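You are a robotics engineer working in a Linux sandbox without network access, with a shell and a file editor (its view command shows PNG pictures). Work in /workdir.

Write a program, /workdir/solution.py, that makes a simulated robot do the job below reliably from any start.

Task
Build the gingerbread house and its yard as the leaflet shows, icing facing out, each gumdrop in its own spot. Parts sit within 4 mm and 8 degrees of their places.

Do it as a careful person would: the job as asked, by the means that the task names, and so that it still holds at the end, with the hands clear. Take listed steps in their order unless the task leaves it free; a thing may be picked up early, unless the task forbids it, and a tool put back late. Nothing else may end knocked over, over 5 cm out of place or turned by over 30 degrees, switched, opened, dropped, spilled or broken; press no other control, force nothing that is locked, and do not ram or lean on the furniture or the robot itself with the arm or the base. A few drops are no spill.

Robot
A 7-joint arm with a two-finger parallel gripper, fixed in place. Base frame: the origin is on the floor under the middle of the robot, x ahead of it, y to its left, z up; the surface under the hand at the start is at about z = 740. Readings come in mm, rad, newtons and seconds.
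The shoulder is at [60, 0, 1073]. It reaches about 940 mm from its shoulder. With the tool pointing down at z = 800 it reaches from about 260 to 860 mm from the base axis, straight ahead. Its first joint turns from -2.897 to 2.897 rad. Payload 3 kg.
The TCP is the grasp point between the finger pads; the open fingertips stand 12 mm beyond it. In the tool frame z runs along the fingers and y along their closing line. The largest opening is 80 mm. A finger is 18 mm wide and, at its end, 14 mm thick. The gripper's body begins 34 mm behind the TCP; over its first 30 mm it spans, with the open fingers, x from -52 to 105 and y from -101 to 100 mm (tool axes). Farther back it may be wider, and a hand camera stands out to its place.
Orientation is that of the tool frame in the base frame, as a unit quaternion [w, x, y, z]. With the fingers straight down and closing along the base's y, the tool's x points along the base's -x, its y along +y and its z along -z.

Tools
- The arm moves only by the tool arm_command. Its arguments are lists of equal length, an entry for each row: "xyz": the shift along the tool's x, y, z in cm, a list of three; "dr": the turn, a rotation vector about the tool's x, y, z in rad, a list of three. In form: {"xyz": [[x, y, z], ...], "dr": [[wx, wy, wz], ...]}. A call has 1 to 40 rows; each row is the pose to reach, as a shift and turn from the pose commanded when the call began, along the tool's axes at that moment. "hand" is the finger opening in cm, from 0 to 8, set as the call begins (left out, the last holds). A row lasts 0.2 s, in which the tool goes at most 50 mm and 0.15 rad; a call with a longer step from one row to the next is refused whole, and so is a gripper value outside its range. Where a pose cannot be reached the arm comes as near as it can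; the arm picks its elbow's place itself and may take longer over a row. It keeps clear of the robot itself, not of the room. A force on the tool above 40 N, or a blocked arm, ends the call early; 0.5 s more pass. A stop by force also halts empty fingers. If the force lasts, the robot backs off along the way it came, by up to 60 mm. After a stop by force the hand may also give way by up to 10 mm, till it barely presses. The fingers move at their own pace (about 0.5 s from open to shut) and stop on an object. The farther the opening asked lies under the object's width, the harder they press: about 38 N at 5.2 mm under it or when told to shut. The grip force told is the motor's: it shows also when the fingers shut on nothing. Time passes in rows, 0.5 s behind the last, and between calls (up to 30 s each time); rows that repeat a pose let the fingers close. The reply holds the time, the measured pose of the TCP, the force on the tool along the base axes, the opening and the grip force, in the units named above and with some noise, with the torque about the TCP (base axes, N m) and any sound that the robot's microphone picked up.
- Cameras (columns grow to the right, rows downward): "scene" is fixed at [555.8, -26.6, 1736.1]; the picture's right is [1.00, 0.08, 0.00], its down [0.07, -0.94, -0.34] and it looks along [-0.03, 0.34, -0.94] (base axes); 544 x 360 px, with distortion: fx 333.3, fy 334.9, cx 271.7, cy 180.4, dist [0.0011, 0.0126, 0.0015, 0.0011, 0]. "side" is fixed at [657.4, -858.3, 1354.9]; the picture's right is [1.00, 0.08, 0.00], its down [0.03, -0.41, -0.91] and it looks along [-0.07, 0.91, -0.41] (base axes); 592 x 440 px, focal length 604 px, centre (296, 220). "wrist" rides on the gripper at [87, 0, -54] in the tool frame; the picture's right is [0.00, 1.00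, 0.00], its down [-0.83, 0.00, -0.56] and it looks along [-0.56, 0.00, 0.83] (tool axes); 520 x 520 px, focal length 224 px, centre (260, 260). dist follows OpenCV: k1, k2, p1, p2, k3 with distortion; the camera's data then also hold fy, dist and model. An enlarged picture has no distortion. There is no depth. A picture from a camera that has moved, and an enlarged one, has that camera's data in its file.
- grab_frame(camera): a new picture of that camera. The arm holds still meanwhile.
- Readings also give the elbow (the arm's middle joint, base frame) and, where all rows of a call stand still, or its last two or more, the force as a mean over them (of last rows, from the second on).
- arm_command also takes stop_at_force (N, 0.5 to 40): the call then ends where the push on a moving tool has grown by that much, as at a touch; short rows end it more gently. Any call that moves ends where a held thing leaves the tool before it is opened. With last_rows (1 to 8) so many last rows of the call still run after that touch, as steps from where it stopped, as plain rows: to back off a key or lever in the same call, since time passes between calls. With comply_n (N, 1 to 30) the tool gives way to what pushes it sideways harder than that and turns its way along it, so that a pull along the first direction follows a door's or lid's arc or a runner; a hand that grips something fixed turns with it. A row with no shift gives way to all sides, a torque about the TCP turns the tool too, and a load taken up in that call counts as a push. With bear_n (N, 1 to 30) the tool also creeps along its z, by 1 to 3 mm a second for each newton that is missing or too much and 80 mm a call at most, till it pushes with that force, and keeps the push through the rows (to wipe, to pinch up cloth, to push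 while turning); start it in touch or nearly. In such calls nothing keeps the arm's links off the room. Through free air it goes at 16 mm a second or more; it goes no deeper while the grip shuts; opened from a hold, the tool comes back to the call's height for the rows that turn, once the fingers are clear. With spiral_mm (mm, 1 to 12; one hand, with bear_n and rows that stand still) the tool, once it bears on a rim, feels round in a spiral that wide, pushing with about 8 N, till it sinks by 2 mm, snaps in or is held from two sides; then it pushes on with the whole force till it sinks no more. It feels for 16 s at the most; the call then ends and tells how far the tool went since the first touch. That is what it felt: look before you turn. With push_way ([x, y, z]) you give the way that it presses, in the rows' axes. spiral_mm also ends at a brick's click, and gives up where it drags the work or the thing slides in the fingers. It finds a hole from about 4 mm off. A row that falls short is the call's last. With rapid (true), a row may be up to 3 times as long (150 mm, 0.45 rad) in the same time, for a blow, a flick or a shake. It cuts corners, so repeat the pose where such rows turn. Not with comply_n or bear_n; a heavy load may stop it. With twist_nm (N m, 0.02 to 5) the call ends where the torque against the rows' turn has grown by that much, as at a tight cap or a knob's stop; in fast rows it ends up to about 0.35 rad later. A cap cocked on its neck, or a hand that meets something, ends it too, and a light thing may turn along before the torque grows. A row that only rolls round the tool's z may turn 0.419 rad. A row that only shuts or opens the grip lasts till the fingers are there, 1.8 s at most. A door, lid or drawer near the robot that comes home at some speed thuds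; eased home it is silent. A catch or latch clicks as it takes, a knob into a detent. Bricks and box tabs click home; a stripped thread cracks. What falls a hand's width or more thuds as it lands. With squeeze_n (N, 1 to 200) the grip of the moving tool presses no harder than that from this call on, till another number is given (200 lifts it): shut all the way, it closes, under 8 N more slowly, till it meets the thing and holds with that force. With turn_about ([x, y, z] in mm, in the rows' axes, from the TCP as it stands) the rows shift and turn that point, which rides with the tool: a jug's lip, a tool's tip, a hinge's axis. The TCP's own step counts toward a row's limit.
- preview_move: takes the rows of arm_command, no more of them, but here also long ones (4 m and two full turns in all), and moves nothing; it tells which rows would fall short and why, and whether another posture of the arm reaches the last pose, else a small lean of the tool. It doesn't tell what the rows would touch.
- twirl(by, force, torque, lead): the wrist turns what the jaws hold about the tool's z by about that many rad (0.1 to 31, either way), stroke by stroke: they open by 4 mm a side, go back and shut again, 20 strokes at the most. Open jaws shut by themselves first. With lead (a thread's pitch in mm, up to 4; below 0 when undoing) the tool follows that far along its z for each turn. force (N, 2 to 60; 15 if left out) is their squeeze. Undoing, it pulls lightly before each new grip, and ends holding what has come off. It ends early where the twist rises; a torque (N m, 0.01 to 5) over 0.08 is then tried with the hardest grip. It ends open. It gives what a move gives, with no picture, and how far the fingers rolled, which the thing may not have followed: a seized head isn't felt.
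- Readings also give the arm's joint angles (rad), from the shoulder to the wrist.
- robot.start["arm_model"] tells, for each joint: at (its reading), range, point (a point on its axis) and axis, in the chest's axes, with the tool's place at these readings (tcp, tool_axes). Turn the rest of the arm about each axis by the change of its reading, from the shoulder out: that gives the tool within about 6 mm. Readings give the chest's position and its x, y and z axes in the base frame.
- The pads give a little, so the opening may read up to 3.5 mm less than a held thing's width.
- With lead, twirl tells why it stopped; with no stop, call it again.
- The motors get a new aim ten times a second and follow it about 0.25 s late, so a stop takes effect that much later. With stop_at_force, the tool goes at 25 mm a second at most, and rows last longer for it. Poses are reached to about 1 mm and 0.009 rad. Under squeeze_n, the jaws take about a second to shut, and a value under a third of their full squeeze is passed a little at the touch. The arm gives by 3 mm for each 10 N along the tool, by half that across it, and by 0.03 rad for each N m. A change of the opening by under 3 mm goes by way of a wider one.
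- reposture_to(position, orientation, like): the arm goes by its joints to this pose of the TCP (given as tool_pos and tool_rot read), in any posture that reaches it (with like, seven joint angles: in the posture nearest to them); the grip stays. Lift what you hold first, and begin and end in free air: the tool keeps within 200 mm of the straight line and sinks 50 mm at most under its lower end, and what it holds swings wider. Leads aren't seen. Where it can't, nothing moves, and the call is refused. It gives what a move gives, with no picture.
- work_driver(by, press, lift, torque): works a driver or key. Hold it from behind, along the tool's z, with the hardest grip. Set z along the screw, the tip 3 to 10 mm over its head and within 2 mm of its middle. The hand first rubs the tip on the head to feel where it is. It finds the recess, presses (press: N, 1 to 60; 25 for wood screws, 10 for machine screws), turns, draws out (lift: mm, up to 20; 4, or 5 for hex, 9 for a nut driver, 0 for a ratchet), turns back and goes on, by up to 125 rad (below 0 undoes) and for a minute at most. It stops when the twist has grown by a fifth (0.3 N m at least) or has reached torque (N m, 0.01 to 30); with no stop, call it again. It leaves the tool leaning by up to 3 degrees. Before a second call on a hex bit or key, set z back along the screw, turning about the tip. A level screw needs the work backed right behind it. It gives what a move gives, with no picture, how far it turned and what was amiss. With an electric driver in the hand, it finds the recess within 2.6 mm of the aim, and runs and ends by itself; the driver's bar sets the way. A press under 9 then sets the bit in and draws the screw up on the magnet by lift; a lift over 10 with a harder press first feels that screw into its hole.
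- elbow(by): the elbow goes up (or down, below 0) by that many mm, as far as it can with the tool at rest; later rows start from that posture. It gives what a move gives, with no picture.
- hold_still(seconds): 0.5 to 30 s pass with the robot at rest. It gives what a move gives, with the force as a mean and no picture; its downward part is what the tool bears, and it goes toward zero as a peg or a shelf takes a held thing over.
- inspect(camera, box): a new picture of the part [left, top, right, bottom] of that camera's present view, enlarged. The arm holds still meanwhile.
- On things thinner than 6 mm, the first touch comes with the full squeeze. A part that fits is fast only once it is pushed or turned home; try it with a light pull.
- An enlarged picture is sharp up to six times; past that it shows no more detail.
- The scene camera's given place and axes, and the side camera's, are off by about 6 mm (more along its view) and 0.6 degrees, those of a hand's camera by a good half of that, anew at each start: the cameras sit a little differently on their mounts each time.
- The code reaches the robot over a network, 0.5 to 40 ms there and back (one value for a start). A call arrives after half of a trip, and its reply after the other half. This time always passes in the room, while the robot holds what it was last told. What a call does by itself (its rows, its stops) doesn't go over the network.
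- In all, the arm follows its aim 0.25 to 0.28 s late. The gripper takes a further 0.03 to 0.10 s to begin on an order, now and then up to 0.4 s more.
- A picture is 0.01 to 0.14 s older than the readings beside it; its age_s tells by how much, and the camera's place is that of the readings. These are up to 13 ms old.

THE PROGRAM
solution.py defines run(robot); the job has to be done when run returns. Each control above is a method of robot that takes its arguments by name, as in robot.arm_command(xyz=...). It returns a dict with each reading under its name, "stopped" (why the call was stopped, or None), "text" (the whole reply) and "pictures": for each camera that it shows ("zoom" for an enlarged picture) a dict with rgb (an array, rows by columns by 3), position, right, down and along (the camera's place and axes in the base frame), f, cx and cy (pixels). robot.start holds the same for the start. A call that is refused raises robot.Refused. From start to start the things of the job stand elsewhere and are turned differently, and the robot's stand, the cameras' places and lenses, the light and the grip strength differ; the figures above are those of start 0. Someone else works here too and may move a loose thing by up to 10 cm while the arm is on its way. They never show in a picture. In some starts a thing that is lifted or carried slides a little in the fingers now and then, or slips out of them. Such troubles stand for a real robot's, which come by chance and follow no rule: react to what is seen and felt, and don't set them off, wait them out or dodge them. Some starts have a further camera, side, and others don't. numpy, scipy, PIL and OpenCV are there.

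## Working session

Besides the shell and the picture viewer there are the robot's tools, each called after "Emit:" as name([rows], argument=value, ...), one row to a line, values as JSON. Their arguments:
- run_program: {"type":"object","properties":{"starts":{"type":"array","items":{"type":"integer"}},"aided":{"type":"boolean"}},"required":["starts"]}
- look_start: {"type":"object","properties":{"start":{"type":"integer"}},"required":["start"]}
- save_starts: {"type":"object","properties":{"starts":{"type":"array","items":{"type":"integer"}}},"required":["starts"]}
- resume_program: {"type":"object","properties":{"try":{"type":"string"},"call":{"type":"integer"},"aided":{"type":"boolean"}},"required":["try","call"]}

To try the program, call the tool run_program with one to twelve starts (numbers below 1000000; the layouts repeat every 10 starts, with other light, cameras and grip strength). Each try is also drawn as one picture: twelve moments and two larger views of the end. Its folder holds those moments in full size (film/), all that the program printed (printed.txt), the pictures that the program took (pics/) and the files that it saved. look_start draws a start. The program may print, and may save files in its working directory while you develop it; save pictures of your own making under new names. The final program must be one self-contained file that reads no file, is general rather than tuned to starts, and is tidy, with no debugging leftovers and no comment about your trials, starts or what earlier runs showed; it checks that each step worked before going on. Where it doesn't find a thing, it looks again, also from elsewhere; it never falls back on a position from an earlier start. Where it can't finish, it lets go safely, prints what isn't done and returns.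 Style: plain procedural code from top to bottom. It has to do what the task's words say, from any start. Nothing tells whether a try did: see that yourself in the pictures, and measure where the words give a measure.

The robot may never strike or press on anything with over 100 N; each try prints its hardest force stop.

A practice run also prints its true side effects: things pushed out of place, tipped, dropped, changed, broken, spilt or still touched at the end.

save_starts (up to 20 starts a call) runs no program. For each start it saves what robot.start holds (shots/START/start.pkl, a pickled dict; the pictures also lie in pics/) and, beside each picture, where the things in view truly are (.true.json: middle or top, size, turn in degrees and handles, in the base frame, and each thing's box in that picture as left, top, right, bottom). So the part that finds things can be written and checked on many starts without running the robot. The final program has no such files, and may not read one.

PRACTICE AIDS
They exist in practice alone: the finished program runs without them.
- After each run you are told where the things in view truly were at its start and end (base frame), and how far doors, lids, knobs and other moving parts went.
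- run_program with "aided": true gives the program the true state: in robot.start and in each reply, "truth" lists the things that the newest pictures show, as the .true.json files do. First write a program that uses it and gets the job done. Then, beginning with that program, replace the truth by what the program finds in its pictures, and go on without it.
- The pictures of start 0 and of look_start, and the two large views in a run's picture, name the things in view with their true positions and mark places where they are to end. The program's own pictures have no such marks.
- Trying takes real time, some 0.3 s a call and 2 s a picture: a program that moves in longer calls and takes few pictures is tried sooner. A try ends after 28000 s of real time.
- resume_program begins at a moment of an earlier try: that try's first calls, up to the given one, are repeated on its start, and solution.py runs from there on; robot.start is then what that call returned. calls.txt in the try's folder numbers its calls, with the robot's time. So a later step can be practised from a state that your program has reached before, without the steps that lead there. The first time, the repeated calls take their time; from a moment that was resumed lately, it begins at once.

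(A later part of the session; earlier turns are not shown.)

```bash
cd /workdir && cat src/3_move.py src/4_find.py src/4_stray.py
```

```text
# ---------------------------------------------------------------- moving

ROW_MM = 42
ROW_DEGREES = 7.5
UPPER_ARM, LOWER_ARM, ELBOW_OFFSET, WRIST_OFFSET, TOOL_LENGTH = 327, 393, 84, 88, 207
CRUISE = 290    # height of the tool over the table on its way from place to place
MOST_TILT = 65  # degrees that the tool may lean


def note(cell, reply):
    w, x, y, z = reply["tool_rot"]
    cell.reply = reply
    cell.tool = as_pose(np.r_[reply["tool_pos"], Rotation.from_quat([x, y, z, w]).as_rotvec()])


def as_rows(start, poses):
    steps = np.array([as_step(inv(start) @ pose) for pose in poses])
    for before, turn in zip(steps[:, 3:], steps[1:, 3:]):
        other_way = turn - 2 * np.pi * unit(turn)
        if norm(other_way - before) < norm(turn - before):
            turn[:] = other_way
    return {"xyz": (steps[:, :3] / 10).tolist(), "dr": steps[:, 3:].tolist()}


def follow(cell, poses, **options):
    """Run through poses, one for each row.  Tells whether the arm got to the end without a stop."""
    poses = [cell.tool] + poses
    for k in range(1, len(poses), 40):
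        note(cell, cell.robot.arm_command(**as_rows(poses[k - 1], poses[k:k + 40]), **options))
        if cell.reply["stopped"]:
            return False
    return True


def line(start, goal, pace=ROW_MM):
    length, angle = apart(start, goal)
    count = int(max(length / pace, angle / ROW_DEGREES)) + 1
    return [start @ as_pose(as_step(inv(start) @ goal) * k / count) for k in range(1, count + 1)]


def go(cell, goal, pace=20):
    return follow(cell, line(cell.tool, goal, pace) + [goal])


def feel(cell, goal, force=5, pace=4):
    """Go slowly and stop at a touch."""
    return follow(cell, line(cell.tool, goal, pace) + [goal], stop_at_force=force)


def set_fingers(cell, opening):
    follow(cell, [cell.tool] * 3, hand=opening / 10)


def settle(cell, goal, rider, tolerance):
    """Correct the tool's pose until a frame that rides with it is where the goal has it, above all along its y."""
    for attempt in range(8):
        miss = moved(goal, rider[:3, 3]) - moved(cell.tool, rider[:3, 3])
        along, across, _ = (miss * [1, 1, 0]) @ (goal @ rider)[:3, :3]
        askew = apart(cell.tool, goal)[1] > 0.55
        if np.hypot(0.6 * along, across) < tolerance + 0.04 * attempt and abs(miss[2]) < 1 and not askew:
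            break
        if not feel(cell, goal if askew else frame(*miss * np.where(abs(miss) > 1.5, 1, 0.7)) @ cell.tool):
            return False
    return np.hypot(along, across) < 2


def to_polar(cell, tool, spin_near=None):
    """A tool pose as bearing, radius and height from the shoulder, two leans and a spin, angles in degrees."""
    x, y, z = tool[:3, 3] - cell.shoulder
    bearing = np.degrees(np.arctan2(y, x))
    turn = (frame(yaw=-bearing) @ tool @ frame(pitch=180))[:3, :3]
    aside, outward, spin = Rotation.from_matrix(turn).as_euler("XYZ", degrees=True)
    near = cell.easy_spin if spin_near is None else spin_near
    return np.array([bearing, np.hypot(x, y), z, aside, outward, (spin - near + 180) % 360 - 180 + near])


def from_polar(cell, polar):
    bearing, radius, z, aside, outward, spin = polar
    return (frame(*cell.shoulder, yaw=bearing) @ frame(radius, 0, z, roll=aside) @ frame(pitch=outward)
            @ frame(yaw=spin, pitch=180))


def aloft(cell, polar):
    return np.array([polar[0], np.clip(polar[1], 340, 720), cell.table + CRUISE - cell.shoulder[2], 0, 0, polar[5]])


def route(cell, goals):
    """The rows of a way that rises, swings round the robot and comes down to each of the goals in turn."""
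    stops = [to_polar(cell, cell.tool, -np.degrees(cell.reply["joint angles"][6]))]
    for goal in goals:
        stops += [aloft(cell, stops[-1]), aloft(cell, to_polar(cell, goal)), to_polar(cell, goal)]
    poses = []
    for start, end in zip(stops, stops[1:]):
        swing, outward, rise, *leans, spin = end - start
        length = norm([np.radians(swing) * max(start[1], end[1]), outward, rise])
        count = int(max(length / ROW_MM, (norm(leans) + abs(swing + spin)) / ROW_DEGREES)) + 1
        poses += [from_polar(cell, polar) for polar in np.linspace(start, end, count + 1)[1:]]
    return poses


def reachable(cell, goals):
    poses = route(cell, goals)
    stride = len(poses) // 30 + 1
    kept = [pose for k, pose in enumerate(poses) if k % stride == 0 or any(np.allclose(pose, g) for g in goals)]
    return "would fall short" not in cell.robot.preview_move(**as_rows(cell.tool, kept))


def raise_elbow(cell):
    """If the elbow has swung aside, rise to cruising height and bring it back over the arm."""
    if abs(cell.reply["joint angles"][2]) > 0.7:
        polar = aloft(cell, to_polar(cell, cell.tool))
        goal = from_polar(cell, polar)
        go(cell, goal, ROW_MM)
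        with contextlib.suppress(cell.robot.Refused):
            note(cell, cell.robot.reposture_to(
                position=goal[:3, 3].tolist(),
                orientation=np.roll(Rotation.from_matrix(goal[:3, :3]).as_quat(), 1).tolist(),
                like=np.radians([polar[0], 10, 0, 115, 0, 55, -polar[5]]).tolist()))


def travel(cell, goal, **options):
    """Go to a pose over the top of everything, and by feel where the hand comes down close to things.
    Tells whether the tool got there."""
    raise_elbow(cell)
    others = solids_but(cell, carried_by(cell, "hand"))
    tight = [height for height in range(0, 100, 20) if gap(whole_hand(raised(goal, height), 40)[2:], others) < 14]
    over = raised(goal, max(tight) + 20) if tight else goal
    poses = route(cell, [over])
    if not follow(cell, poses[:-1] + line(poses[-2], over, ROW_MM / 3) + [over], **options):
        return False
    if tight and not feel(cell, goal):
        return False
    length, angle = apart(cell.tool, goal)
    return length < 15 and angle < 4


def tilt_of(tool):
    return np.degrees(np.arccos(np.clip(-tool[2, 2], -1, 1)))


def wrist_of(cell, tool):
    """The axes of the forearm at the wrist for a tool pose, with the elbow up."""
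    back, flange = -tool[:3, 2], moved(tool, (0, 0, -TOOL_LENGTH))
    wrist, left = flange, np.cross([0, 0, 1], flange - cell.shoulder)
    for _ in range(4):
        reach = wrist - cell.shoulder
        along = min((reach @ reach + UPPER_ARM ** 2 - LOWER_ARM ** 2) / (2 * norm(reach)), UPPER_ARM)
        elbow = cell.shoulder + along * unit(reach) + np.sqrt(UPPER_ARM ** 2 - along ** 2) * unit(np.cross(reach, left))
        axis = unit(elbow - wrist + ELBOW_OFFSET * unit(np.cross(wrist - elbow, left)))
        hinge = unit(np.cross(back, axis))
        hinge = hinge if hinge @ left > 0 else -hinge
        wrist = flange + WRIST_OFFSET * np.cross(back, hinge)
    return np.vstack([np.c_[axis, np.cross(hinge, axis), hinge, wrist], [0, 0, 0, 1]])


def strain(cell, tool):
    """How near a pose takes the arm to the ends of its reach, to a straight wrist and to the ends of its turn."""
    wrist = wrist_of(cell, tool)
    stretch, hand = norm(wrist[:3, 3] - cell.shoulder), inv(wrist) @ tool
    bend = np.degrees(np.arctan2(-hand[1, 2], -hand[0, 2]))
    spin = (np.degrees(np.arctan2(-hand[2, 0], hand[2, 1])) - cell.easy_spin + 180) % 360 - 180
    if stretch > 718:
        return np.inf
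    return norm(np.maximum(0, [(stretch - 660) / 20, (300 - stretch) / 20, (20 - bend) / 16, (abs(spin) - 130) / 15])) ** 2


# ---------------------------------------------------------------- keeping track of things

ENOUGH = 0.47   # share of a thing's edges that has to be found in a picture


def put(cell, name, carrier, pose):
    cell.things[name] = carrier, pose if carrier is None else inv(pose_of(cell, carrier)) @ pose


def members_of(cell, name):
    return [(shape_of(name), np.eye(4))] + [(shape_of(part), cell.things[part][1]) for part in carried_by(cell, name)]


def points_of(cell, name):
    return np.vstack([moved(pose_of(cell, name) @ at, shape.points) for shape, at in members_of(cell, name)])


def measure(cell, name, views, span, play=None, guess=None):
    """Fit a thing, with all that it carries, to views."""
    others = solids_but(cell, [name] + carried_by(cell, name))
    return fit(views, members_of(cell, name), pose_of(cell, name) if guess is None else guess, others, span, play)


def track(cell, name, views):
    """Update the place of a thing that stands on the table.  Tells whether it is still about where it was."""
    shape = shape_of(name)
    pose, share = measure(cell, name, views, freedoms(5, 5, yaw=0 if shape.turned else 200 / shape.high[0]))
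    if share > ENOUGH:
        put(cell, name, None, pose)
    return share > ENOUGH


def viewpoint(cell, point, spin=0):
    """A pose at cruising height from which the hand camera sees a point past the fingers."""
    polar = to_polar(cell, frame(*point, pitch=180))
    polar[5] = spin
    beside = from_polar(cell, polar) @ frame(x=70)
    return from_polar(cell, aloft(cell, to_polar(cell, beside)))


def wide_views(cell, views):
    """The views given, then new ones, first from here and then from all over the table."""
    yield from list(views)
    for radius, swing in [(None, None)] + list(itertools.product((560, 340), (-35, 35, 0, -75, 75))):
        if radius:
            travel(cell, from_polar(cell, aloft(cell, [cell.ahead + swing, radius, 0, 0, 0, 0])))
        for take in (overview, look):
            views.append(take(cell))
            yield views[-1]


def confirm(cell, name, guess):
    """Look closely at a guessed place and measure the thing there.  Tells whether it is that thing."""
    put(cell, name, None, guess)
    travel(cell, viewpoint(cell, guess[:3, 3]))
    points = points_of(cell, name)
    view = look(cell, np.vstack([points + shift for shift in ring(50, 50, 0)]))
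    others = solids_but(cell, [name] + carried_by(cell, name))
    score, guess = next(guesses(view, name, guess[:3, 3], 12 * PATTERNS[name][1], others))
    shape = shape_of(name)
    span = freedoms(9, 9, yaw=0 if shape.turned else np.clip(400 / shape.high[0], 5, 25))
    play = span + freedoms(z=5, roll=1, pitch=1) * (name == "leaflet" or not cell.calibrated)
    flips = (0, 180) if name in STANDS else (0, 60, 120) if name == "chimney" else (0,)
    pose, share = max((measure(cell, name, [view], span, play, guess @ frame(yaw=flip)) for flip in flips),
                      key=lambda result: result[1])
    put(cell, name, None, pose)
    return score > PATTERNS[name][0] - 0.15 and share > ENOUGH


def seek(cell, name, views):
    """Find a thing anywhere on the table."""
    level = cell.table + (PLATE if name in STANDS else 0)
    for view in wide_views(cell, views):
        for score, guess in guesses(view, name, (0, 0, level), 1100, solids_but(cell, [name] + carried_by(cell, name))):
            if score > PATTERNS[name][0] and confirm(cell, name, guess):
                return
    raise RuntimeError(f"the {name} was not found")


def seek_again(cell, name):
    """Find a thing that has been moved.  A half-empty rack can look alike from both ends, so a rack is taken
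    to have turned the shorter way."""
    before = pose_of(cell, name)
    if not confirm(cell, name, before):
        seek(cell, name, [])
    if name in RACKS and apart(before, pose_of(cell, name))[1] > 90:
        put(cell, name, None, pose_of(cell, name) @ frame(yaw=180))


def calibrate(cell):
    """Measure the hand camera's mount and the table's height from views of the board from all round."""
    board, tools, views = upright(pose_of(cell, "board")), [], []
    for spin, lean, away in ((-90, 10, 290), (-20, -40, 260), (45, 5, 300), (110, -40, 280), (180, 0, 270)):
        polar = to_polar(cell, board @ frame(pitch=180))
        polar[5] = spin
        tool = from_polar(cell, polar) @ frame(pitch=-lean)
        go(cell, tool @ frame(*-moved(cell.mount, (0, -0.15 * away, away))), ROW_MM)
        follow(cell, [cell.tool] * 2)
        tools.append(cell.tool)
        views.append(look(cell, points_of(cell, "board")))
    points = SHAPES["board"].points
    for span in (freedoms(12, 12, yaw=2), freedoms()):
        fits = [measure(cell, "board", [view], span, freedoms(5, 5, 5, 1, 1, 1)) for view in views]
        seen = [(view, tool, project(view, moved(pose, points)))
                for view, tool, (pose, share) in zip(views, tools, fits) if share > ENOUGH]
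        if len(seen) < 4:
            raise RuntimeError("the board could not be measured")

        def misfit(values):
            put(cell, "board", None, board @ frame(*values[6:]))
            for view, tool in zip(views, tools):
                view.pose = tool @ cell.mount @ frame(*values[:6])
            return np.ravel([project(view, points_of(cell, "board")) - pixels for view, _, pixels in seen])

        best = least_squares(misfit, np.zeros(10), loss="soft_l1", f_scale=0.5).x
        misfit(best)
    cell.mount = cell.mount @ frame(*best[:6])
    cell.table = pose_of(cell, "board")[2, 3] - PLATE
    cell.calibrated = True


def survey(cell):
    views = []
    seek(cell, "board", views)
    calibrate(cell)
    for rack in RACKS:
        cell.things.update({name: (rack, at) for name, (_, holder, at, _) in PARTS.items() if holder == rack})
        seek(cell, rack, views)
    for name in ["leaflet"] + [name for name in PARTS if name not in cell.things]:
        seek(cell, name, views)


# ---------------------------------------------------------------- finding a part that has fallen

ICED = "gable", "wall", "door", "roof"
NEARBY = 130    # how far round a point a part is sought at a time


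def views_round(cell, point, reach):
    views = []
    for spin in (-90, 0, 90, 180):
        travel(cell, viewpoint(cell, point, spin), hand=4)
        views.append(look(cell, point + ring(2 * reach, 2 * reach, 0)))
    return views


def foreground(cell, name, view):
    """How likely each pixel is to show a lost part: it is no bare table or stand, no known thing, and no part
    of what reaches out of the picture, as the floor does."""
    bare = likeness(view, "table")
    for stand in STANDS:
        inside = covered_by(view, [(SHAPES[stand], pose_of(cell, stand))])
        bare[inside] = likeness(view, "snow" if stand == "board" else "wood")[inside]
    odd = np.maximum(1 - bare, likeness(view, "cream")) if kind_of(name) == "fence" else 1 - bare
    odd = ndimage.grey_opening(ndimage.grey_closing(odd, 3), 5)
    known = covered_by(view, solids_but(cell, [name, *STANDS]) + view.hand)
    blobs = ndimage.label(ndimage.binary_opening((odd > 0.8) & ~known, iterations=6))[0]
    outer = np.isin(blobs, np.r_[blobs[8], blobs[-9], blobs[:, 8], blobs[:, -9]]) & (blobs > 0)
    return cv2.GaussianBlur(np.where(known, 0.6 * odd, odd * ~outer), (0, 0), 2)


def silhouette_fits(cell, name, views, point):
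    """Scores and poses round a point at which a part matches the foreground of all views, by a random descent."""
    masks, shape = [foreground(cell, name, view) for view in views], shape_of(name)
    random, middle, count = np.random.default_rng(0), (shape.low + shape.high) / 2, 600
    cloud = random.uniform(shape.low - 8, shape.high + 8, (4000, 3)) * [1, shape.turned, 1]
    depth = distance(shape, cloud)
    inner, outer = cloud[abs(depth + 2) < 1][:60] - middle, cloud[abs(depth - 6) < 2][:60] - middle

    def filled(places):
        return np.mean([sample(mask, project(view, places), 0.3) for mask, view in zip(masks, views)], axis=(0, 2))

    places = random.uniform((-NEARBY, -NEARBY, 0), (NEARBY, NEARBY, 60), (30000, 3)) + [*point[:2], cell.table]
    places = places[np.argsort(-filled(places[:, None] + 0.3 * inner[:10]))[:count]]
    turns, scores = Rotation.random(count, random).as_matrix(), np.full(count, -9.0)
    for stride in np.geomspace(30, 1, 400):
        steps = random.normal(0, stride, (count, 6)) * (random.random((count, 6)) < 0.4)
        new_places = places + steps[:, :3] / 2
        new_turns = Rotation.from_rotvec(steps[:, 3:] / norm(shape.high - shape.low)).as_matrix() @ turns
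        body, halo = (points @ new_turns.transpose(0, 2, 1) + new_places[:, None] for points in (inner, outer))
        unsupported = abs(body[..., 2].min(1) - cell.table - 11) - 9
        new_scores = filled(body) - 0.6 * filled(halo) - 0.02 * unsupported.clip(0)
        better = new_scores > scores
        places[better], turns[better], scores[better] = new_places[better], new_turns[better], new_scores[better]
    while scores.max() > 0.25:
        best = scores.argmax()
        pose = as_pose(np.r_[places[best], Rotation.from_matrix(turns[best]).as_rotvec()])
        for flip in (0, 180):
            yield scores[best], pose @ frame(pitch=flip) @ frame(*-middle)
        scores[(norm(places - places[best], axis=1) < 10) & (abs(turns[:, :, 2] @ pose[:3, 2]) > 0.95)] = 0


def icing_vote(name, pose, views):
    """Above 0 if the views show white lines on a cookie's front or none on its back, else below."""
    shape, vote = shape_of(name), 0
    face = np.random.default_rng(0).uniform(shape.low, shape.high, (1500, 3)) * [1, 0, 1]
    face = moved(pose, face[distance(shape, face) < -2])
    for view in views:
        facing = unit(face[0] - view.pose[:3, 3]) @ pose[:3, 1]
        lines = view.rgb[..., 2] / (ndimage.grey_opening(view.rgb[..., 2], 11) + 4)
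        white = sample(lines, project(view, face - 4 * np.sign(facing) * pose[:3, 1])[None]) > 1.4
        vote += facing ** 3 * np.clip(white.mean() / 0.05 - 1, -1, 1)
    return vote


def fit_freely(cell, name, views, guess):
    shape = shape_of(name)
    middle = frame(*(shape.points.min(0) + shape.points.max(0)) / 2)
    pose, others, turn = guess @ middle, solids_but(cell, [name]), 250 / norm(shape.high - shape.low)
    spin = 0 if shape.turned else turn
    for span in (freedoms(3, 3, 3), freedoms(0, 0, 0, 2 * turn, 2 * turn, 2 * spin), freedoms(2, 2, 2)):
        pose, share = fit(views, [(shape, inv(middle))], pose, others, span, freedoms(3, 3, 3, turn, turn, spin))
    return pose @ inv(middle), share


def overlaps(cell, name, pose):
    """Whether a part at a pose would lie inside other things.  On edge, it may stand in a slot."""
    shape = shape_of(name)
    core = moved(pose, shape.points * [0.5 if shape.turned else 0.9, 0, 0.9] + [0, 0, 0.1 * shape.points[:, 2].mean()])
    on_edge = abs(pose[2, 2]) > 0.9 if shape.turned else abs(pose[2, 1]) < 0.4
    if on_edge and core[:, 2].min() > cell.table + PLATE - TAB - 2:
        core = core[core[:, 2] > min(cell.table + PLATE, np.median(core[:, 2]))]
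    return any(np.mean(distance(other, moved(inv(at @ other.at), core)) < -1) > 0.15
               for other, at in solids_but(cell, [name]))


def at_rest(cell, name, pose):
    """A pose that is nearly flat or upright, made exactly so and set on the table or stand that it nearly touches."""
    points, up = shape_of(name).points, pose[:3, :3] @ nearest_axis(pose[2, :3])
    if up[2] < 0.998:
        return pose
    middle = frame(*moved(pose, points).mean(0))
    pose = middle @ as_pose(np.r_[0, 0, 0, np.cross(up, [0, 0, 1])]) @ inv(middle) @ pose
    over = (moved(pose, points)[:, 2].min() - cell.table + PLATE / 2) % PLATE - PLATE / 2
    return raised(pose, -over) if abs(over) < 2 else pose


def locate(cell, name, views, point, likely):
    """The pose of a lost part in views round a point, or None.  Of poses that look alike, the one turned least
    from the first of the likely poses is taken, unless the icing says otherwise."""
    found = (pair for pair in silhouette_fits(cell, name, views, point) if not overlaps(cell, name, pair[1]))
    best, merit = None, 0
    for score, guess in list(itertools.islice(found, 16)) + [(0.5, pose) for pose in likely]:
        pose, share = fit_freely(cell, name, views, guess)
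        if share > 0.55 and score + share > merit and not overlaps(cell, name, pose):
            best, merit = pose, score + share
    if best is None:
        return None
    if shape_of(name).turned:
        return best @ frame(yaw=np.degrees(np.arctan2(-best[2, 0], best[2, 1])))
    alike = [best, best @ frame(z=ROOF, pitch=180)] if kind_of(name) == "roof" else [best]
    alike += [pose @ frame(yaw=180) for pose in alike]
    best = min(alike, key=lambda pose: apart(pose, likely[0])[1])
    return best @ frame(yaw=180) if kind_of(name) in ICED and icing_vote(name, best, views) < -0.7 else best


def misplacement(name, pose, place):
    """How far a part at a pose stands out of the room that it would fill at a place."""
    return distance(shape_of(name), moved(inv(place) @ pose, shape_of(name).points)).max()


def find_stray(cell, name):
    """Find a part that is not where it should be, first there and then farther off.  Tells whether it turns out
    to sit in its place on the board."""
    _, rack, slot, place = PARTS[name]
    last = pose_of(cell, name)
    del cell.things[name]
    cell.strays.discard(name)
    for x, y in [(0, 0)] + arc(0, 0, 1.7 * NEARBY, 0, 315, 8):
        point = np.array([last[0, 3] + x, last[1, 3] + y, cell.table + PLATE])
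        views = views_round(cell, point, NEARBY)
        for stand in STANDS:
            if norm(pose_of(cell, stand)[:3, 3] - point) < 1.2 * NEARBY and not track(cell, stand, views):
                seek_again(cell, stand)
        pose = locate(cell, name, views, point, [last] + ([pose_of(cell, rack) @ slot] if rack else []))
        if pose is not None:
            break
    else:
        raise RuntimeError(f"the {name} is lost")
    pose = at_rest(cell, name, pose)
    in_place = misplacement(name, pose, pose_of(cell, "board") @ place) < 2.5
    if in_place:
        cell.things[name] = "board", place
    elif rack and max(apart(pose, pose_of(cell, rack) @ slot)) < 2:
        cell.things[name] = rack, slot
    else:
        put(cell, name, None, pose)
        if rack or pose[2, 2] < 0.999:
            cell.strays.add(name)
    return in_place
```

```bash
cd /workdir && cat src/5_build.py
```

```text
# ---------------------------------------------------------------- choosing a grip

FACES, EDGES, ANY = (0, 180), (90, 270), range(0, 360, 30)

# kind: ways to hold it, the best first, each with the grasp point, the hand's turns there and the width
HOLDS = {
    "gable": [(frame(z=80), FACES, 7)],
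    "wall": [(frame(z=43), FACES, 7)],
    "door": [(frame(0, y, 20), EDGES, 30) for y in (-7, -9)],
    "gumdrop": [(frame(z=z), ANY, 18.5) for z in (19.5, 21.5)],
    "roof": [(frame(z=ROOF - depth), FACES, 7) for depth in (16, 4)],
    "chimney": [(frame(z=32), FACES, 22), (frame(z=30), EDGES, 32)],
    "forked tree": [(frame(z=48), FACES, 7)],
    "pointed tree": [(frame(x, 0, z), FACES, 7) for x, z in ((0, 78), (0, 80), (5, 80), (-5, 80))],
    "stick": [(frame(z=38), ANY, 10)],
    "fence": [(frame(z=19), FACES, 7), (frame(z=17), EDGES, 60)],
}
# kind: further ways to hold it when it has fallen
STRAY_HOLDS = {
    "gable": [(frame(z=92), FACES, 7)],
    "wall": [(frame(x, 0, 45), FACES, 7) for x in (32, -32)],
    "door": [(frame(z=34), FACES, 7)],
    "gumdrop": [(frame(z=11), EDGES, 18.5)],
    "roof": [(frame(x, 0, ROOF - 4), FACES, 7) for x in (52, -52)],
    "stick": [(frame(z=z), EDGES, 10) for z in (2, 20)],
}
# kind: lines (x, z, x, z) across its outline along which it can be pinched when it lies flat, also mirrored
PINCHES = {
    "gable": [(-30, -11, 30, -11), (67.8, 46.2, 63.2, 50.8)],
    "wall": [(-26, -11, 26, -11), (0, -TAB, 0, 53.6), (15, -TAB, 15, 53.6)],
    "door": [(-14.7, 23, 14.7, 23), (-14.7, 5, 14.7, 5), (0, -TAB, 0, 42.5), (14.7, 0, -6.9, 40.8)],
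    "forked tree": [(-23.8, 36.5, 23.8, 36.5), (-18, -11, 18, -11), (0, -TAB, 0, 63.5), (29.7, 0, -23.8, 35.9)],
    "pointed tree": [(-23.8, 36.5, 23.8, 36.5), (-14.8, 64, 14.8, 64), (-29.7, 1, 29.7, 1), (29.7, 0, -23.8, 35.9),
                     (23.8, 35.9, -14.8, 63.5)],
    "fence": [(-29.8, 5, 29.8, 5), (0, -TAB, 0, 30)],
}
# kind: the turns about its upright axis under which it looks the same
SAME = {"gumdrop": ANY, "stick": ANY, "chimney": FACES, "fence": FACES, "forked tree": FACES, "pointed tree": FACES}
# kind: the heights over its place at which it has to enter something narrow
GATES = {"gumdrop": (5,), "roof": (), "chimney": (), "pointed tree": (64, 36)}
CLEARING = frame(95, -55)   # a stretch of the board that stays empty
FLOORS = ("board", frame(75, -35)), ("house rack", frame(0, 85)), ("house rack", frame(0, -85))


def rest_for(name):
    _, rack, slot, _ = PARTS[name]
    return (rack, slot) if rack else ("board", CLEARING)


def likenesses(cell, name):
    """The turns under which a part looks the same."""
    turns = [frame(yaw=turn) for turn in SAME.get(kind_of(name), (0,))]
    if kind_of(name) == "stick" and name in cell.strays:
        turns += [turn @ frame(z=40, pitch=180) for turn in turns]
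    return turns


def make_spot(carrier, at, after, gates, final=False, stray=False, cost=0):
    """A spot is a part's pose on a carrier as it is let go and afterward, and the heights over that at which
    it has to enter something narrow."""
    return SimpleNamespace(carrier=carrier, at=at, after=after, gates=gates, final=final, stray=stray, cost=cost)


def final_spots(cell, name):
    """A part's place.  The second roof is let go steeper than it will lie, to leave room for a finger at the ridge."""
    kind, _, _, place = PARTS[name]
    poses = [place @ turn for turn in likenesses(cell, name)]
    if kind == "roof" and "roof" in map(kind_of, cell.done):
        poses = [place @ frame(0, 3.5, 1.5, roll=15) @ frame(y=-3.5)]
    return [make_spot("board", pose, place, GATES.get(kind, (TAB,)), final=True) for pose in poses]


def standing_spots(cell, name):
    """Where a part can stand to be gripped anew.  A wall that lay flat is held by its top and its tab,
    so it has to stand on its side in a gable's slot."""
    carrier, rest = rest_for(name)
    gates, spots = (TAB,) if carrier in RACKS else (), []
    if not np.allclose(rest, cell.things[name][1]):
        spots += [make_spot(carrier, rest @ turn, rest, gates) for turn in likenesses(cell, name)]
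    backward = rest @ frame(yaw=180)
    if kind_of(name) not in SAME and not np.allclose(backward, cell.things[name][1]):
        spots.append(make_spot(carrier, backward, backward, gates, stray=True, cost=6))
    for yaw, pitch in itertools.product(FACES, (90, -90)) if kind_of(name) == "wall" else ():
        pose = rest_for("back gable")[1] @ frame(z=30.8, yaw=yaw, pitch=pitch) @ frame(z=-26.8)
        spots.append(make_spot(carrier, pose, pose, gates, stray=True, cost=30))
    return spots


def lying_spots(cell, name):
    """Where a part can be laid flat so that the next grip can stand it up."""
    shape, spots = shape_of(name), []
    flat = frame(z=shape.high[1], roll=np.copysign(90, pose_of(cell, name)[2, 1])) @ frame(z=-shape.high[2] / 2)
    for (carrier, middle), yaw in itertools.product(FLOORS, range(0, 360, 45)):
        pose = middle @ frame(yaw=yaw) @ flat
        then = SimpleNamespace(**{**vars(cell), "things": {**cell.things, name: (carrier, pose)}, "strays": {name}})
        way_down = [(shape, raised(pose_of(then, name), height)) for height in range(0, 80, 10)]
        if gap(way_down, solids_but(then, [name, carrier])) > 5:
            onward = final_spots(then, name) + standing_spots(then, name)
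            plan = next(plans_for(then, name, holds_on(then, name), onward), None)
            if plan:
                spots.append(make_spot(carrier, pose, pose, (), stray=True, cost=plan.cost))
    return spots


def crowding(cell, name, tool, width, opening):
    """The cost of the hand's nearness to other things at a pose, and on its ways there with and without the part."""
    cost = 0
    hands = [whole_hand(backed(tool, distance), opening) for distance in range(0, 49, 8)]
    hands += [whole_hand(raised(tool, height), width) for height in range(4, 53, 6)]
    hands[0] += [(shape, wrist_of(cell, tool)) for shape in FOREARM]
    others = solids_but(cell, [name])
    for pieces, least, ample in ((slice(2), 0.2, 2.5), (slice(2, None), 2, 12)):
        solids = [piece for hand in hands for piece in hand[pieces]]
        lowest = min(moved(pose, shape.points)[:, 2].min() for shape, pose in solids)
        room = min(gap(solids, others), lowest - cell.table)
        if room <= least:
            return np.inf
        cost += 4 * max(0, (ample - room) / (ample - least)) ** 2
    return cost


def effort(cell, name, tool, width, opening, known):
    """The cost of a pose of the hand.  A pose near one that has failed costs more."""
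    key = opening, *tool.round(2).flat
    if key not in known:
        cost = strain(cell, tool) + 2 * sum(max(apart(tool, failed)) < 15 for failed in cell.failed)
        known[key] = cost + crowding(cell, name, tool, width, opening) if cost < 50 else np.inf
    return known[key]


def opening_for(width):
    return min(width + 14, 80)


def pinches(kind):
    for x0, z0, x1, z1 in PINCHES.get(kind, ()):
        for side in (1, -1) if x0 + x1 else (1,):
            slope = np.degrees(np.arctan2(z0 - z1, side * (x1 - x0)))
            yield frame(side * (x0 + x1) / 2, 0, (z0 + z1) / 2, pitch=slope), EDGES, np.hypot(x1 - x0, z1 - z0)


def shallow_grips(grip, up):
    """A grip drawn back until only the lower corners of the pads reach under the grasp point, with its cost."""
    slant, _, down = nearest_axis(up - up @ grip[:3, 1] * grip[:3, 1]) @ grip[:3, :3]
    for bite in (7, 4.2, 2.6) if down < -0.4 else ():
        x = (9.25 - 0.7 * bite) * np.clip(3 * slant, -1, 1)
        yield 6 - bite / 2, grip @ frame(x, 0, (9.25 * abs(slant) - x * slant - bite) / down - 12)


def holds_on(cell, name):
    """Cost, grip and width of each way to hold a part; a grip is the tool's pose in the part's axes.  A part that
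    has fallen may be held from any side, and so shallowly that the fingers clear what it lies on."""
    kind, pose, stray = kind_of(name), pose_of(cell, name), name in cell.strays
    holds, leans = HOLDS[kind], range(-50, 51, 10)
    if stray:
        holds, leans = holds + STRAY_HOLDS.get(kind, []) + list(pinches(kind)), range(-180, 180, 10)
    for rank, (point, turns, width) in enumerate(holds):
        for yaw, lean in itertools.product(turns, leans):
            full = point @ frame(yaw=yaw, pitch=lean, roll=180)
            if tilt_of(pose @ full) > MOST_TILT:
                continue
            for cost, grip in [(0, full), *(shallow_grips(full, pose[2, :3]) if stray else ())]:
                if not stray or gap(whole_hand(grip, width + 4), [(SHAPES[kind], np.eye(4))]) > 0:
                    yield cost + 3 * min(rank, 2) + (tilt_of(pose @ grip) / 25) ** 2, grip, width


def make_plan(cell, name, hold, spot, known):
    """A hold and a spot, with the tool's poses where the part is taken and let go, and the whole cost."""
    cost, grip, width = hold
    release = min(width + (4 if kind_of(name) == "roof" else 8), 80)
    tools = [pose_of(cell, spot.carrier) @ spot.at @ grip]
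    if tilt_of(tools[0]) > MOST_TILT:
        return None
    if cell.things[name][0] != "hand":
        tools.insert(0, pose_of(cell, name) @ grip)
        cost += effort(cell, name, tools[0], width, opening_for(width), known)
    if cost < np.inf:
        cost += effort(cell, name, tools[-1], width, release, known)
    if cost == np.inf:
        return None
    cost += spot.cost + abs(to_polar(cell, tools[0])[5] - to_polar(cell, tools[-1])[5]) / 500
    return SimpleNamespace(**{**vars(spot), "cost": cost}, name=name, grip=grip, width=width, release=release,
                           tools=tools, held=inv(grip), lost=False, sure=False)


def plans_for(cell, name, holds, spots):
    """The plans that leave the hand room, the best first.  They are worked out only as far as they are asked for."""
    known, ready = {}, []
    for hold, spot in sorted(itertools.product(holds, spots), key=lambda pair: pair[0][0] + pair[1].cost):
        while ready and ready[0].cost <= hold[0] + spot.cost:
            yield ready.pop(0)
        plan = make_plan(cell, name, hold, spot, known)
        if plan:
            ready = sorted(ready + [plan], key=lambda each: each.cost)
    yield from ready


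def choose(cell, name, holds, *kinds_of_spots):
    """The best plan that the arm can carry out, with the first kind of spots that has one, or None."""
    raise_elbow(cell)
    holds = list(holds)
    for spots in kinds_of_spots:
        for plan in itertools.islice(plans_for(cell, name, holds, spots(cell, name)), 40):
            if reachable(cell, plan.tools):
                return plan
    return None


# ---------------------------------------------------------------- picking

def holding(cell):
    return cell.reply["width"] > 2.5


def between_pads(change):
    """The part of a change of pose, in the tool's axes, that the flat pads leave free."""
    return as_pose(as_step(change) * [1, 0, 1, 0, 1, 0])


def grasp(cell, plan):
    """Close the fingers on a part.  Tells whether they hold it; if not, its place is measured anew."""
    name = plan.name
    stand = cell.things[name][0] or name
    if not travel(cell, backed(plan.tools[0], 60), hand=opening_for(plan.width) / 10):
        cell.failed.append(plan.tools[0])
        return False
    if name not in cell.strays and not track(cell, stand, [look(cell, points_of(cell, stand))]):
        seek_again(cell, stand)
        return False
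    goal = pose_of(cell, name) @ plan.grip
    go(cell, backed(goal, 42))
    if feel(cell, goal) or apart(cell.tool, goal)[0] < 3.5:
        settle(cell, goal, np.eye(4), 0.7)
        plan.held = between_pads(inv(cell.tool) @ goal) @ inv(plan.grip)
        set_fingers(cell, 0)
        if abs(cell.reply["width"] - plan.width + 1) < 2 + plan.width / 8:
            return True
        set_fingers(cell, opening_for(plan.width))
    go(cell, backed(cell.tool, 60))
    cell.failed.append(goal)
    find_stray(cell, name)
    return False


def make_room(cell, name):
    """Draw a rack a little aside, by a part that stands in it, if that lets the hand take a part to its place.
    Tells whether there was such a way."""
    for handle, way in itertools.product(("left roof", "left stick"), ((1, 0), (-1, 0), (0, -1), (0, 1))):
        rack = PARTS[handle][1]
        if cell.things[handle][0] != rack or rack in cell.drawn:
            continue
        before = pose_of(cell, rack)
        shift = frame(*30 * before[:3, :2] @ way)
        put(cell, rack, None, shift @ before)
        helps = (gap([(SHAPES[rack], shift @ before)], solids_but(cell, [rack] + carried_by(cell, rack))) > 3
                 and choose(cell, name, holds_on(cell, name), final_spots))
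        put(cell, rack, None, before)
        plan = helps and choose(cell, handle, holds_on(cell, handle), final_spots)
        if not plan:
            continue
        if grasp(cell, plan):
            cell.drawn.append(rack)
            feel(cell, shift @ cell.tool, 12, 2)
            set_fingers(cell, opening_for(plan.width))
            go(cell, raised(cell.tool, 60))
            put(cell, rack, None, shift @ before)
            seek_again(cell, rack)
        return True
    return False


def pick(cell, name):
    """Take a part from where it stands.  Returns the plan for it."""
    for _ in range(6):
        plan = choose(cell, name, holds_on(cell, name), final_spots)
        if plan is None and name not in cell.strays and make_room(cell, name):
            continue
        plan = plan or choose(cell, name, holds_on(cell, name), standing_spots, lying_spots)
        if plan is None:
            break
        if grasp(cell, plan):
            cell.things[name] = "hand", plan.held
            follow(cell, [raised(cell.tool, height) for height in (2, 4, 7, 10, 14, 22, 35, 50, 60, 60)])
            return plan
    raise RuntimeError(f"the {name} could not be picked up")


def measure_held(cell, name, view):
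    """Measure the part in the hand, which may have slid or turned between the pads.  The larger a slide, the
    better it has to explain the picture.  Tells whether the part was seen."""
    members, others = [(shape_of(name), cell.things[name][1])], solids_but(cell, [name])
    best, merit = fit([view], members, cell.tool, others, freedoms(), freedoms(0.2, 0.3, 0.2, 0.2, 0.1, 0.3), (1, 0, 1))
    seen = merit > ENOUGH
    depth = int(12 - moved(members[0][1], shape_of(name).points)[:, 2].min())
    for x, z, pitch in sorted(itertools.product((-7, 0, 7), range(-7, depth + 3, 7), range(-32, 33, 8)), key=norm):
        if merit > 0.95 - 0.045 * np.sqrt(norm([x, z, pitch])):
            break
        pose, share = fit([view], members, cell.tool @ frame(x, 0, z, pitch=pitch), others,
                          freedoms(4, 0, 4, pitch=4.5), freedoms(1, 0.3, 1, 0.2, 1, 0.3), (1, 0, 1))
        doubt = 0.045 * np.sqrt(norm(apart(cell.tool, pose)))
        if share - doubt > merit and share > 0.6:
            best, merit, seen = pose, share - doubt, True
    if seen:
        cell.things[name] = "hand", between_pads(inv(cell.tool) @ best) @ cell.things[name][1]
    return seen


def look_at_held(cell, plan):
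    """Measure the held part unless other parts hide it.  Returns the view and whether the plan still suits."""
    points = points_of(cell, plan.name)
    view = look(cell, np.vstack([points, points + 15 * cell.tool[:3, 2]]))
    parts = solids_but(cell, [plan.name] + list(STANDS))
    seen = holding(cell) and (hidden(points, view.pose[:3, 3], parts).mean() > 0.1
                              or measure_held(cell, plan.name, view))
    shift, turn = apart(np.eye(4), cell.things[plan.name][1] @ plan.grip)
    return view, seen and shift < 4 and turn < 4


# ---------------------------------------------------------------- placing

# kind: the height over its place at which it arrives, and how it is held aside on the way down past the gables
HOVER = {"door": 135, "wall": 110, "pointed tree": 100}
ASIDE = {"door": frame(y=-10), "wall": frame(yaw=18)}
# shifts of the part that are tried in turn where it does not go in, a few at each attempt
NUDGES = [((0, 0), (0, 0), (0, 0.9), (0, -0.9)), ((0, 0), (1.5, 0), (-1.5, 0), (0, 1.7), (0, -1.7)),
          ((0, 0.5), (0, -0.5), (3, 0), (-3, 0))]


def look_at_work(cell, plan):
    """Measure the held part and what it is to be set on.  Tells whether the plan still suits them."""
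    close, suits = look_at_held(cell, plan)
    plan.lost = not (track(cell, plan.carrier, [close, look(cell, points_of(cell, plan.carrier))]) or plan.sure)
    return suits and not plan.lost


def aim(cell, plan, height, offset=np.eye(4)):
    """The tool's pose with the held part at a height over its spot."""
    return raised(pose_of(cell, plan.carrier) @ plan.at @ offset, height) @ inv(cell.things[plan.name][1])


def height_left(cell, plan):
    return pose_of(cell, plan.name)[2, 3] - (pose_of(cell, plan.carrier) @ plan.at)[2, 3]


def enter(cell, plan, gate, nudge):
    """Bring the held part over a narrow opening and a little way into it."""
    if feel(cell, aim(cell, plan, gate + 5, nudge)):
        if settle(cell, aim(cell, plan, gate + 2, nudge), cell.things[plan.name][1], 0.3):
            feel(cell, raised(cell.tool, gate - 4.5 - height_left(cell, plan)), 5, 2)
            if gate - 3 < height_left(cell, plan) < gate - 0.6:
                feel(cell, raised(cell.tool, -5), 9, 1.5)
    return height_left(cell, plan) < gate - 3


def push_home(cell, plan, force):
    """Lower the held part until it bears on something."""
    for _ in range(3):
        free = feel(cell, raised(cell.tool, -max(height_left(cell, plan), 0) - 1.5 - 0.3 * force), force, 1.5)
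        if height_left(cell, plan) < 1 and (not free or cell.reply["ft_force"][2] > 2):
            return


def seat(cell, plan, nudges):
    """Work the held part into its spot by feel.  Tells whether it sits there."""
    gates = plan.gates
    feel(cell, aim(cell, plan, max(gates, default=8) + 12))
    if not look_at_work(cell, plan):
        return False
    for nudge in nudges:
        if not gates:
            settle(cell, aim(cell, plan, 5), cell.things[plan.name][1], 0.4)
        if all(enter(cell, plan, gate, frame(*nudge)) for gate in gates):
            push_home(cell, plan, 7 if gates else 2.5)
        if abs(height_left(cell, plan)) < 1.6:
            return holding(cell)
        if not look_at_work(cell, plan):
            return False
        if abs(height_left(cell, plan)) < (4 if TAB in gates else 2.5):
            return True
        go(cell, raised(cell.tool, max(max(gates, default=0) + 6 - height_left(cell, plan), 4)), 4)
    return False


def bring_down(cell, plan, nudges):
    """Carry the held part over its spot and seat it.  Tells whether it sits there; if not, it is lifted again."""
    kind = kind_of(plan.name) if plan.final else None
    hover, aside = HOVER.get(kind, 45), ASIDE.get(kind, np.eye(4))
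    going = travel(cell, aim(cell, plan, hover, aside)) and look_at_work(cell, plan)
    if going and kind in ASIDE:
        going = (settle(cell, aim(cell, plan, hover - 30, aside), cell.things[plan.name][1], 0.4)
                 and feel(cell, aim(cell, plan, 40, aside)) and feel(cell, aim(cell, plan, 40), 10))
    if going and seat(cell, plan, nudges):
        return True
    if kind in ASIDE and height_left(cell, plan) < 45:
        go(cell, raised(cell.tool, 40 - height_left(cell, plan)), 4)
        go(cell, aim(cell, plan, 40, aside), 4)
    go(cell, raised(cell.tool, max(hover - height_left(cell, plan), 0)), 6)
    return False


def place(cell, plan):
    """Set the held part in a spot and let it go.  Returns the plan followed, or None if the part fell.
    A part that will not go into its place is stood where it can be gripped anew."""
    name, suits, sought = plan.name, look_at_held(cell, plan)[1], []
    for attempt in range(8):
        if not holding(cell):
            return None
        if attempt or not suits:
            order = (final_spots, standing_spots) if attempt < 4 else (standing_spots, final_spots)
            plan = choose(cell, name, [(0, inv(cell.things[name][1]), plan.width)], *order, lying_spots)
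        if plan is None:
            raise RuntimeError(f"the hand has no room to set the {name} down")
        plan.sure = plan.carrier in sought
        if bring_down(cell, plan, NUDGES[attempt % len(NUDGES)]):
            break
        cell.failed.append(plan.tools[-1])
        if plan.lost:
            seek_again(cell, plan.carrier)
            sought.append(plan.carrier)
    else:
        raise RuntimeError(f"the {name} does not go in")
    set_fingers(cell, plan.release)
    cell.things[name] = plan.carrier, plan.after
    cell.strays = cell.strays | {name} if plan.stray else cell.strays - {name}
    if kind_of(name) == "roof":
        go(cell, cell.tool @ frame(z=-32), 3)
    go(cell, backed(cell.tool, 50), 10)
    return plan


def let_go(cell):
    """Lower what the hand still holds onto its resting place, let go of it at the touch, and rise."""
    for name in carried_by(cell, "hand") if holding(cell) else ():
        carrier, rest = rest_for(name)
        goal = min((pose_of(cell, carrier) @ rest @ frame(yaw=turn) @ inv(cell.things[name][1]) for turn in FACES),
                   key=lambda tool: strain(cell, tool))
        if tilt_of(goal) > MOST_TILT:
            goal = frame(*goal[:3, 3] - cell.tool[:3, 3]) @ cell.tool
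        travel(cell, raised(goal, 130))
        feel(cell, goal)
        set_fingers(cell, opening_for(cell.reply["width"]))
        go(cell, backed(cell.tool, 50), 10)
    go(cell, from_polar(cell, aloft(cell, to_polar(cell, cell.tool))))


# ---------------------------------------------------------------- the job

def stands_right(cell, name, views):
    pose, share = measure(cell, name, views, freedoms(2, 2, roll=3), freedoms(1, 1, 0.5, 2, 1, 1))
    shift, turn = apart(pose_of(cell, name), pose)
    return share > ENOUGH and shift < 4 and turn < 8


def verify(cell, name):
    """Look, if need be from several sides, whether a part stands where it was let go."""
    carrier = cell.things[name][0]
    for spin in (None, 0, 90, 180, -90):
        if spin is not None:
            travel(cell, viewpoint(cell, pose_of(cell, name)[:3, 3], spin))
        views = [look(cell, points_of(cell, carrier))]
        if track(cell, carrier, views) and stands_right(cell, name, views):
            return True
    return False


def install(cell, name):
    for _ in range(8):
        plan = place(cell, pick(cell, name))
        in_place = plan.final if plan and verify(cell, name) else find_stray(cell, name)
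        if in_place:
            cell.done.append(name)
            return
    raise RuntimeError(f"the {name} could not be set in its place")


def build_order(cell):
    """The leaflet's order.  Of the two roofs, the one nearer the robot comes first."""
    order, robot = list(PARTS), moved(inv(pose_of(cell, "board")), cell.shoulder)
    first = order.index("left roof")
    order[first:first + 2] = sorted(order[first:first + 2], key=lambda name: norm(PARTS[name][3][:3, 3] - robot))
    return order


def look_over(cell):
    """Check the finished work from all sides and put right what has shifted.  The roofs hide the walls."""
    views = views_round(cell, pose_of(cell, "board")[:3, 3], 150)
    if not track(cell, "board", views):
        seek_again(cell, "board")
        views = views_round(cell, pose_of(cell, "board")[:3, 3], 150)
    for name in [name for name in cell.done if kind_of(name) != "wall" and not stands_right(cell, name, views)]:
        cell.done.remove(name)
        if find_stray(cell, name):
            cell.done.append(name)
        else:
            install(cell, name)


def run(robot):
    start, arm = robot.start, robot.start["arm_model"]
    cell = SimpleNamespace(robot=robot, things={}, strays=set(), done=[], drawn=[], failed=[], table=740,
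                           calibrated=False, easy_spin=-np.degrees(np.mean(arm["range"][6])),
                           shoulder=np.add(start["chest position"], arm["point"][0] @ np.array(start["chest axes"])))
    note(cell, start)
    cell.mount = inv(cell.tool) @ camera_pose(start["pictures"]["wrist"])
    cell.ahead = to_polar(cell, cell.tool)[0]
    try:
        survey(cell)
        for name in build_order(cell):
            install(cell, name)
        look_over(cell)
    except (RuntimeError, robot.Refused) as trouble:
        with contextlib.suppress(robot.Refused):
            let_go(cell)
        print(f"Stopped: {trouble}.  Not in place: {', '.join(name for name in PARTS if name not in cell.done)}.")
    else:
        print("The house and its yard are built.")
```

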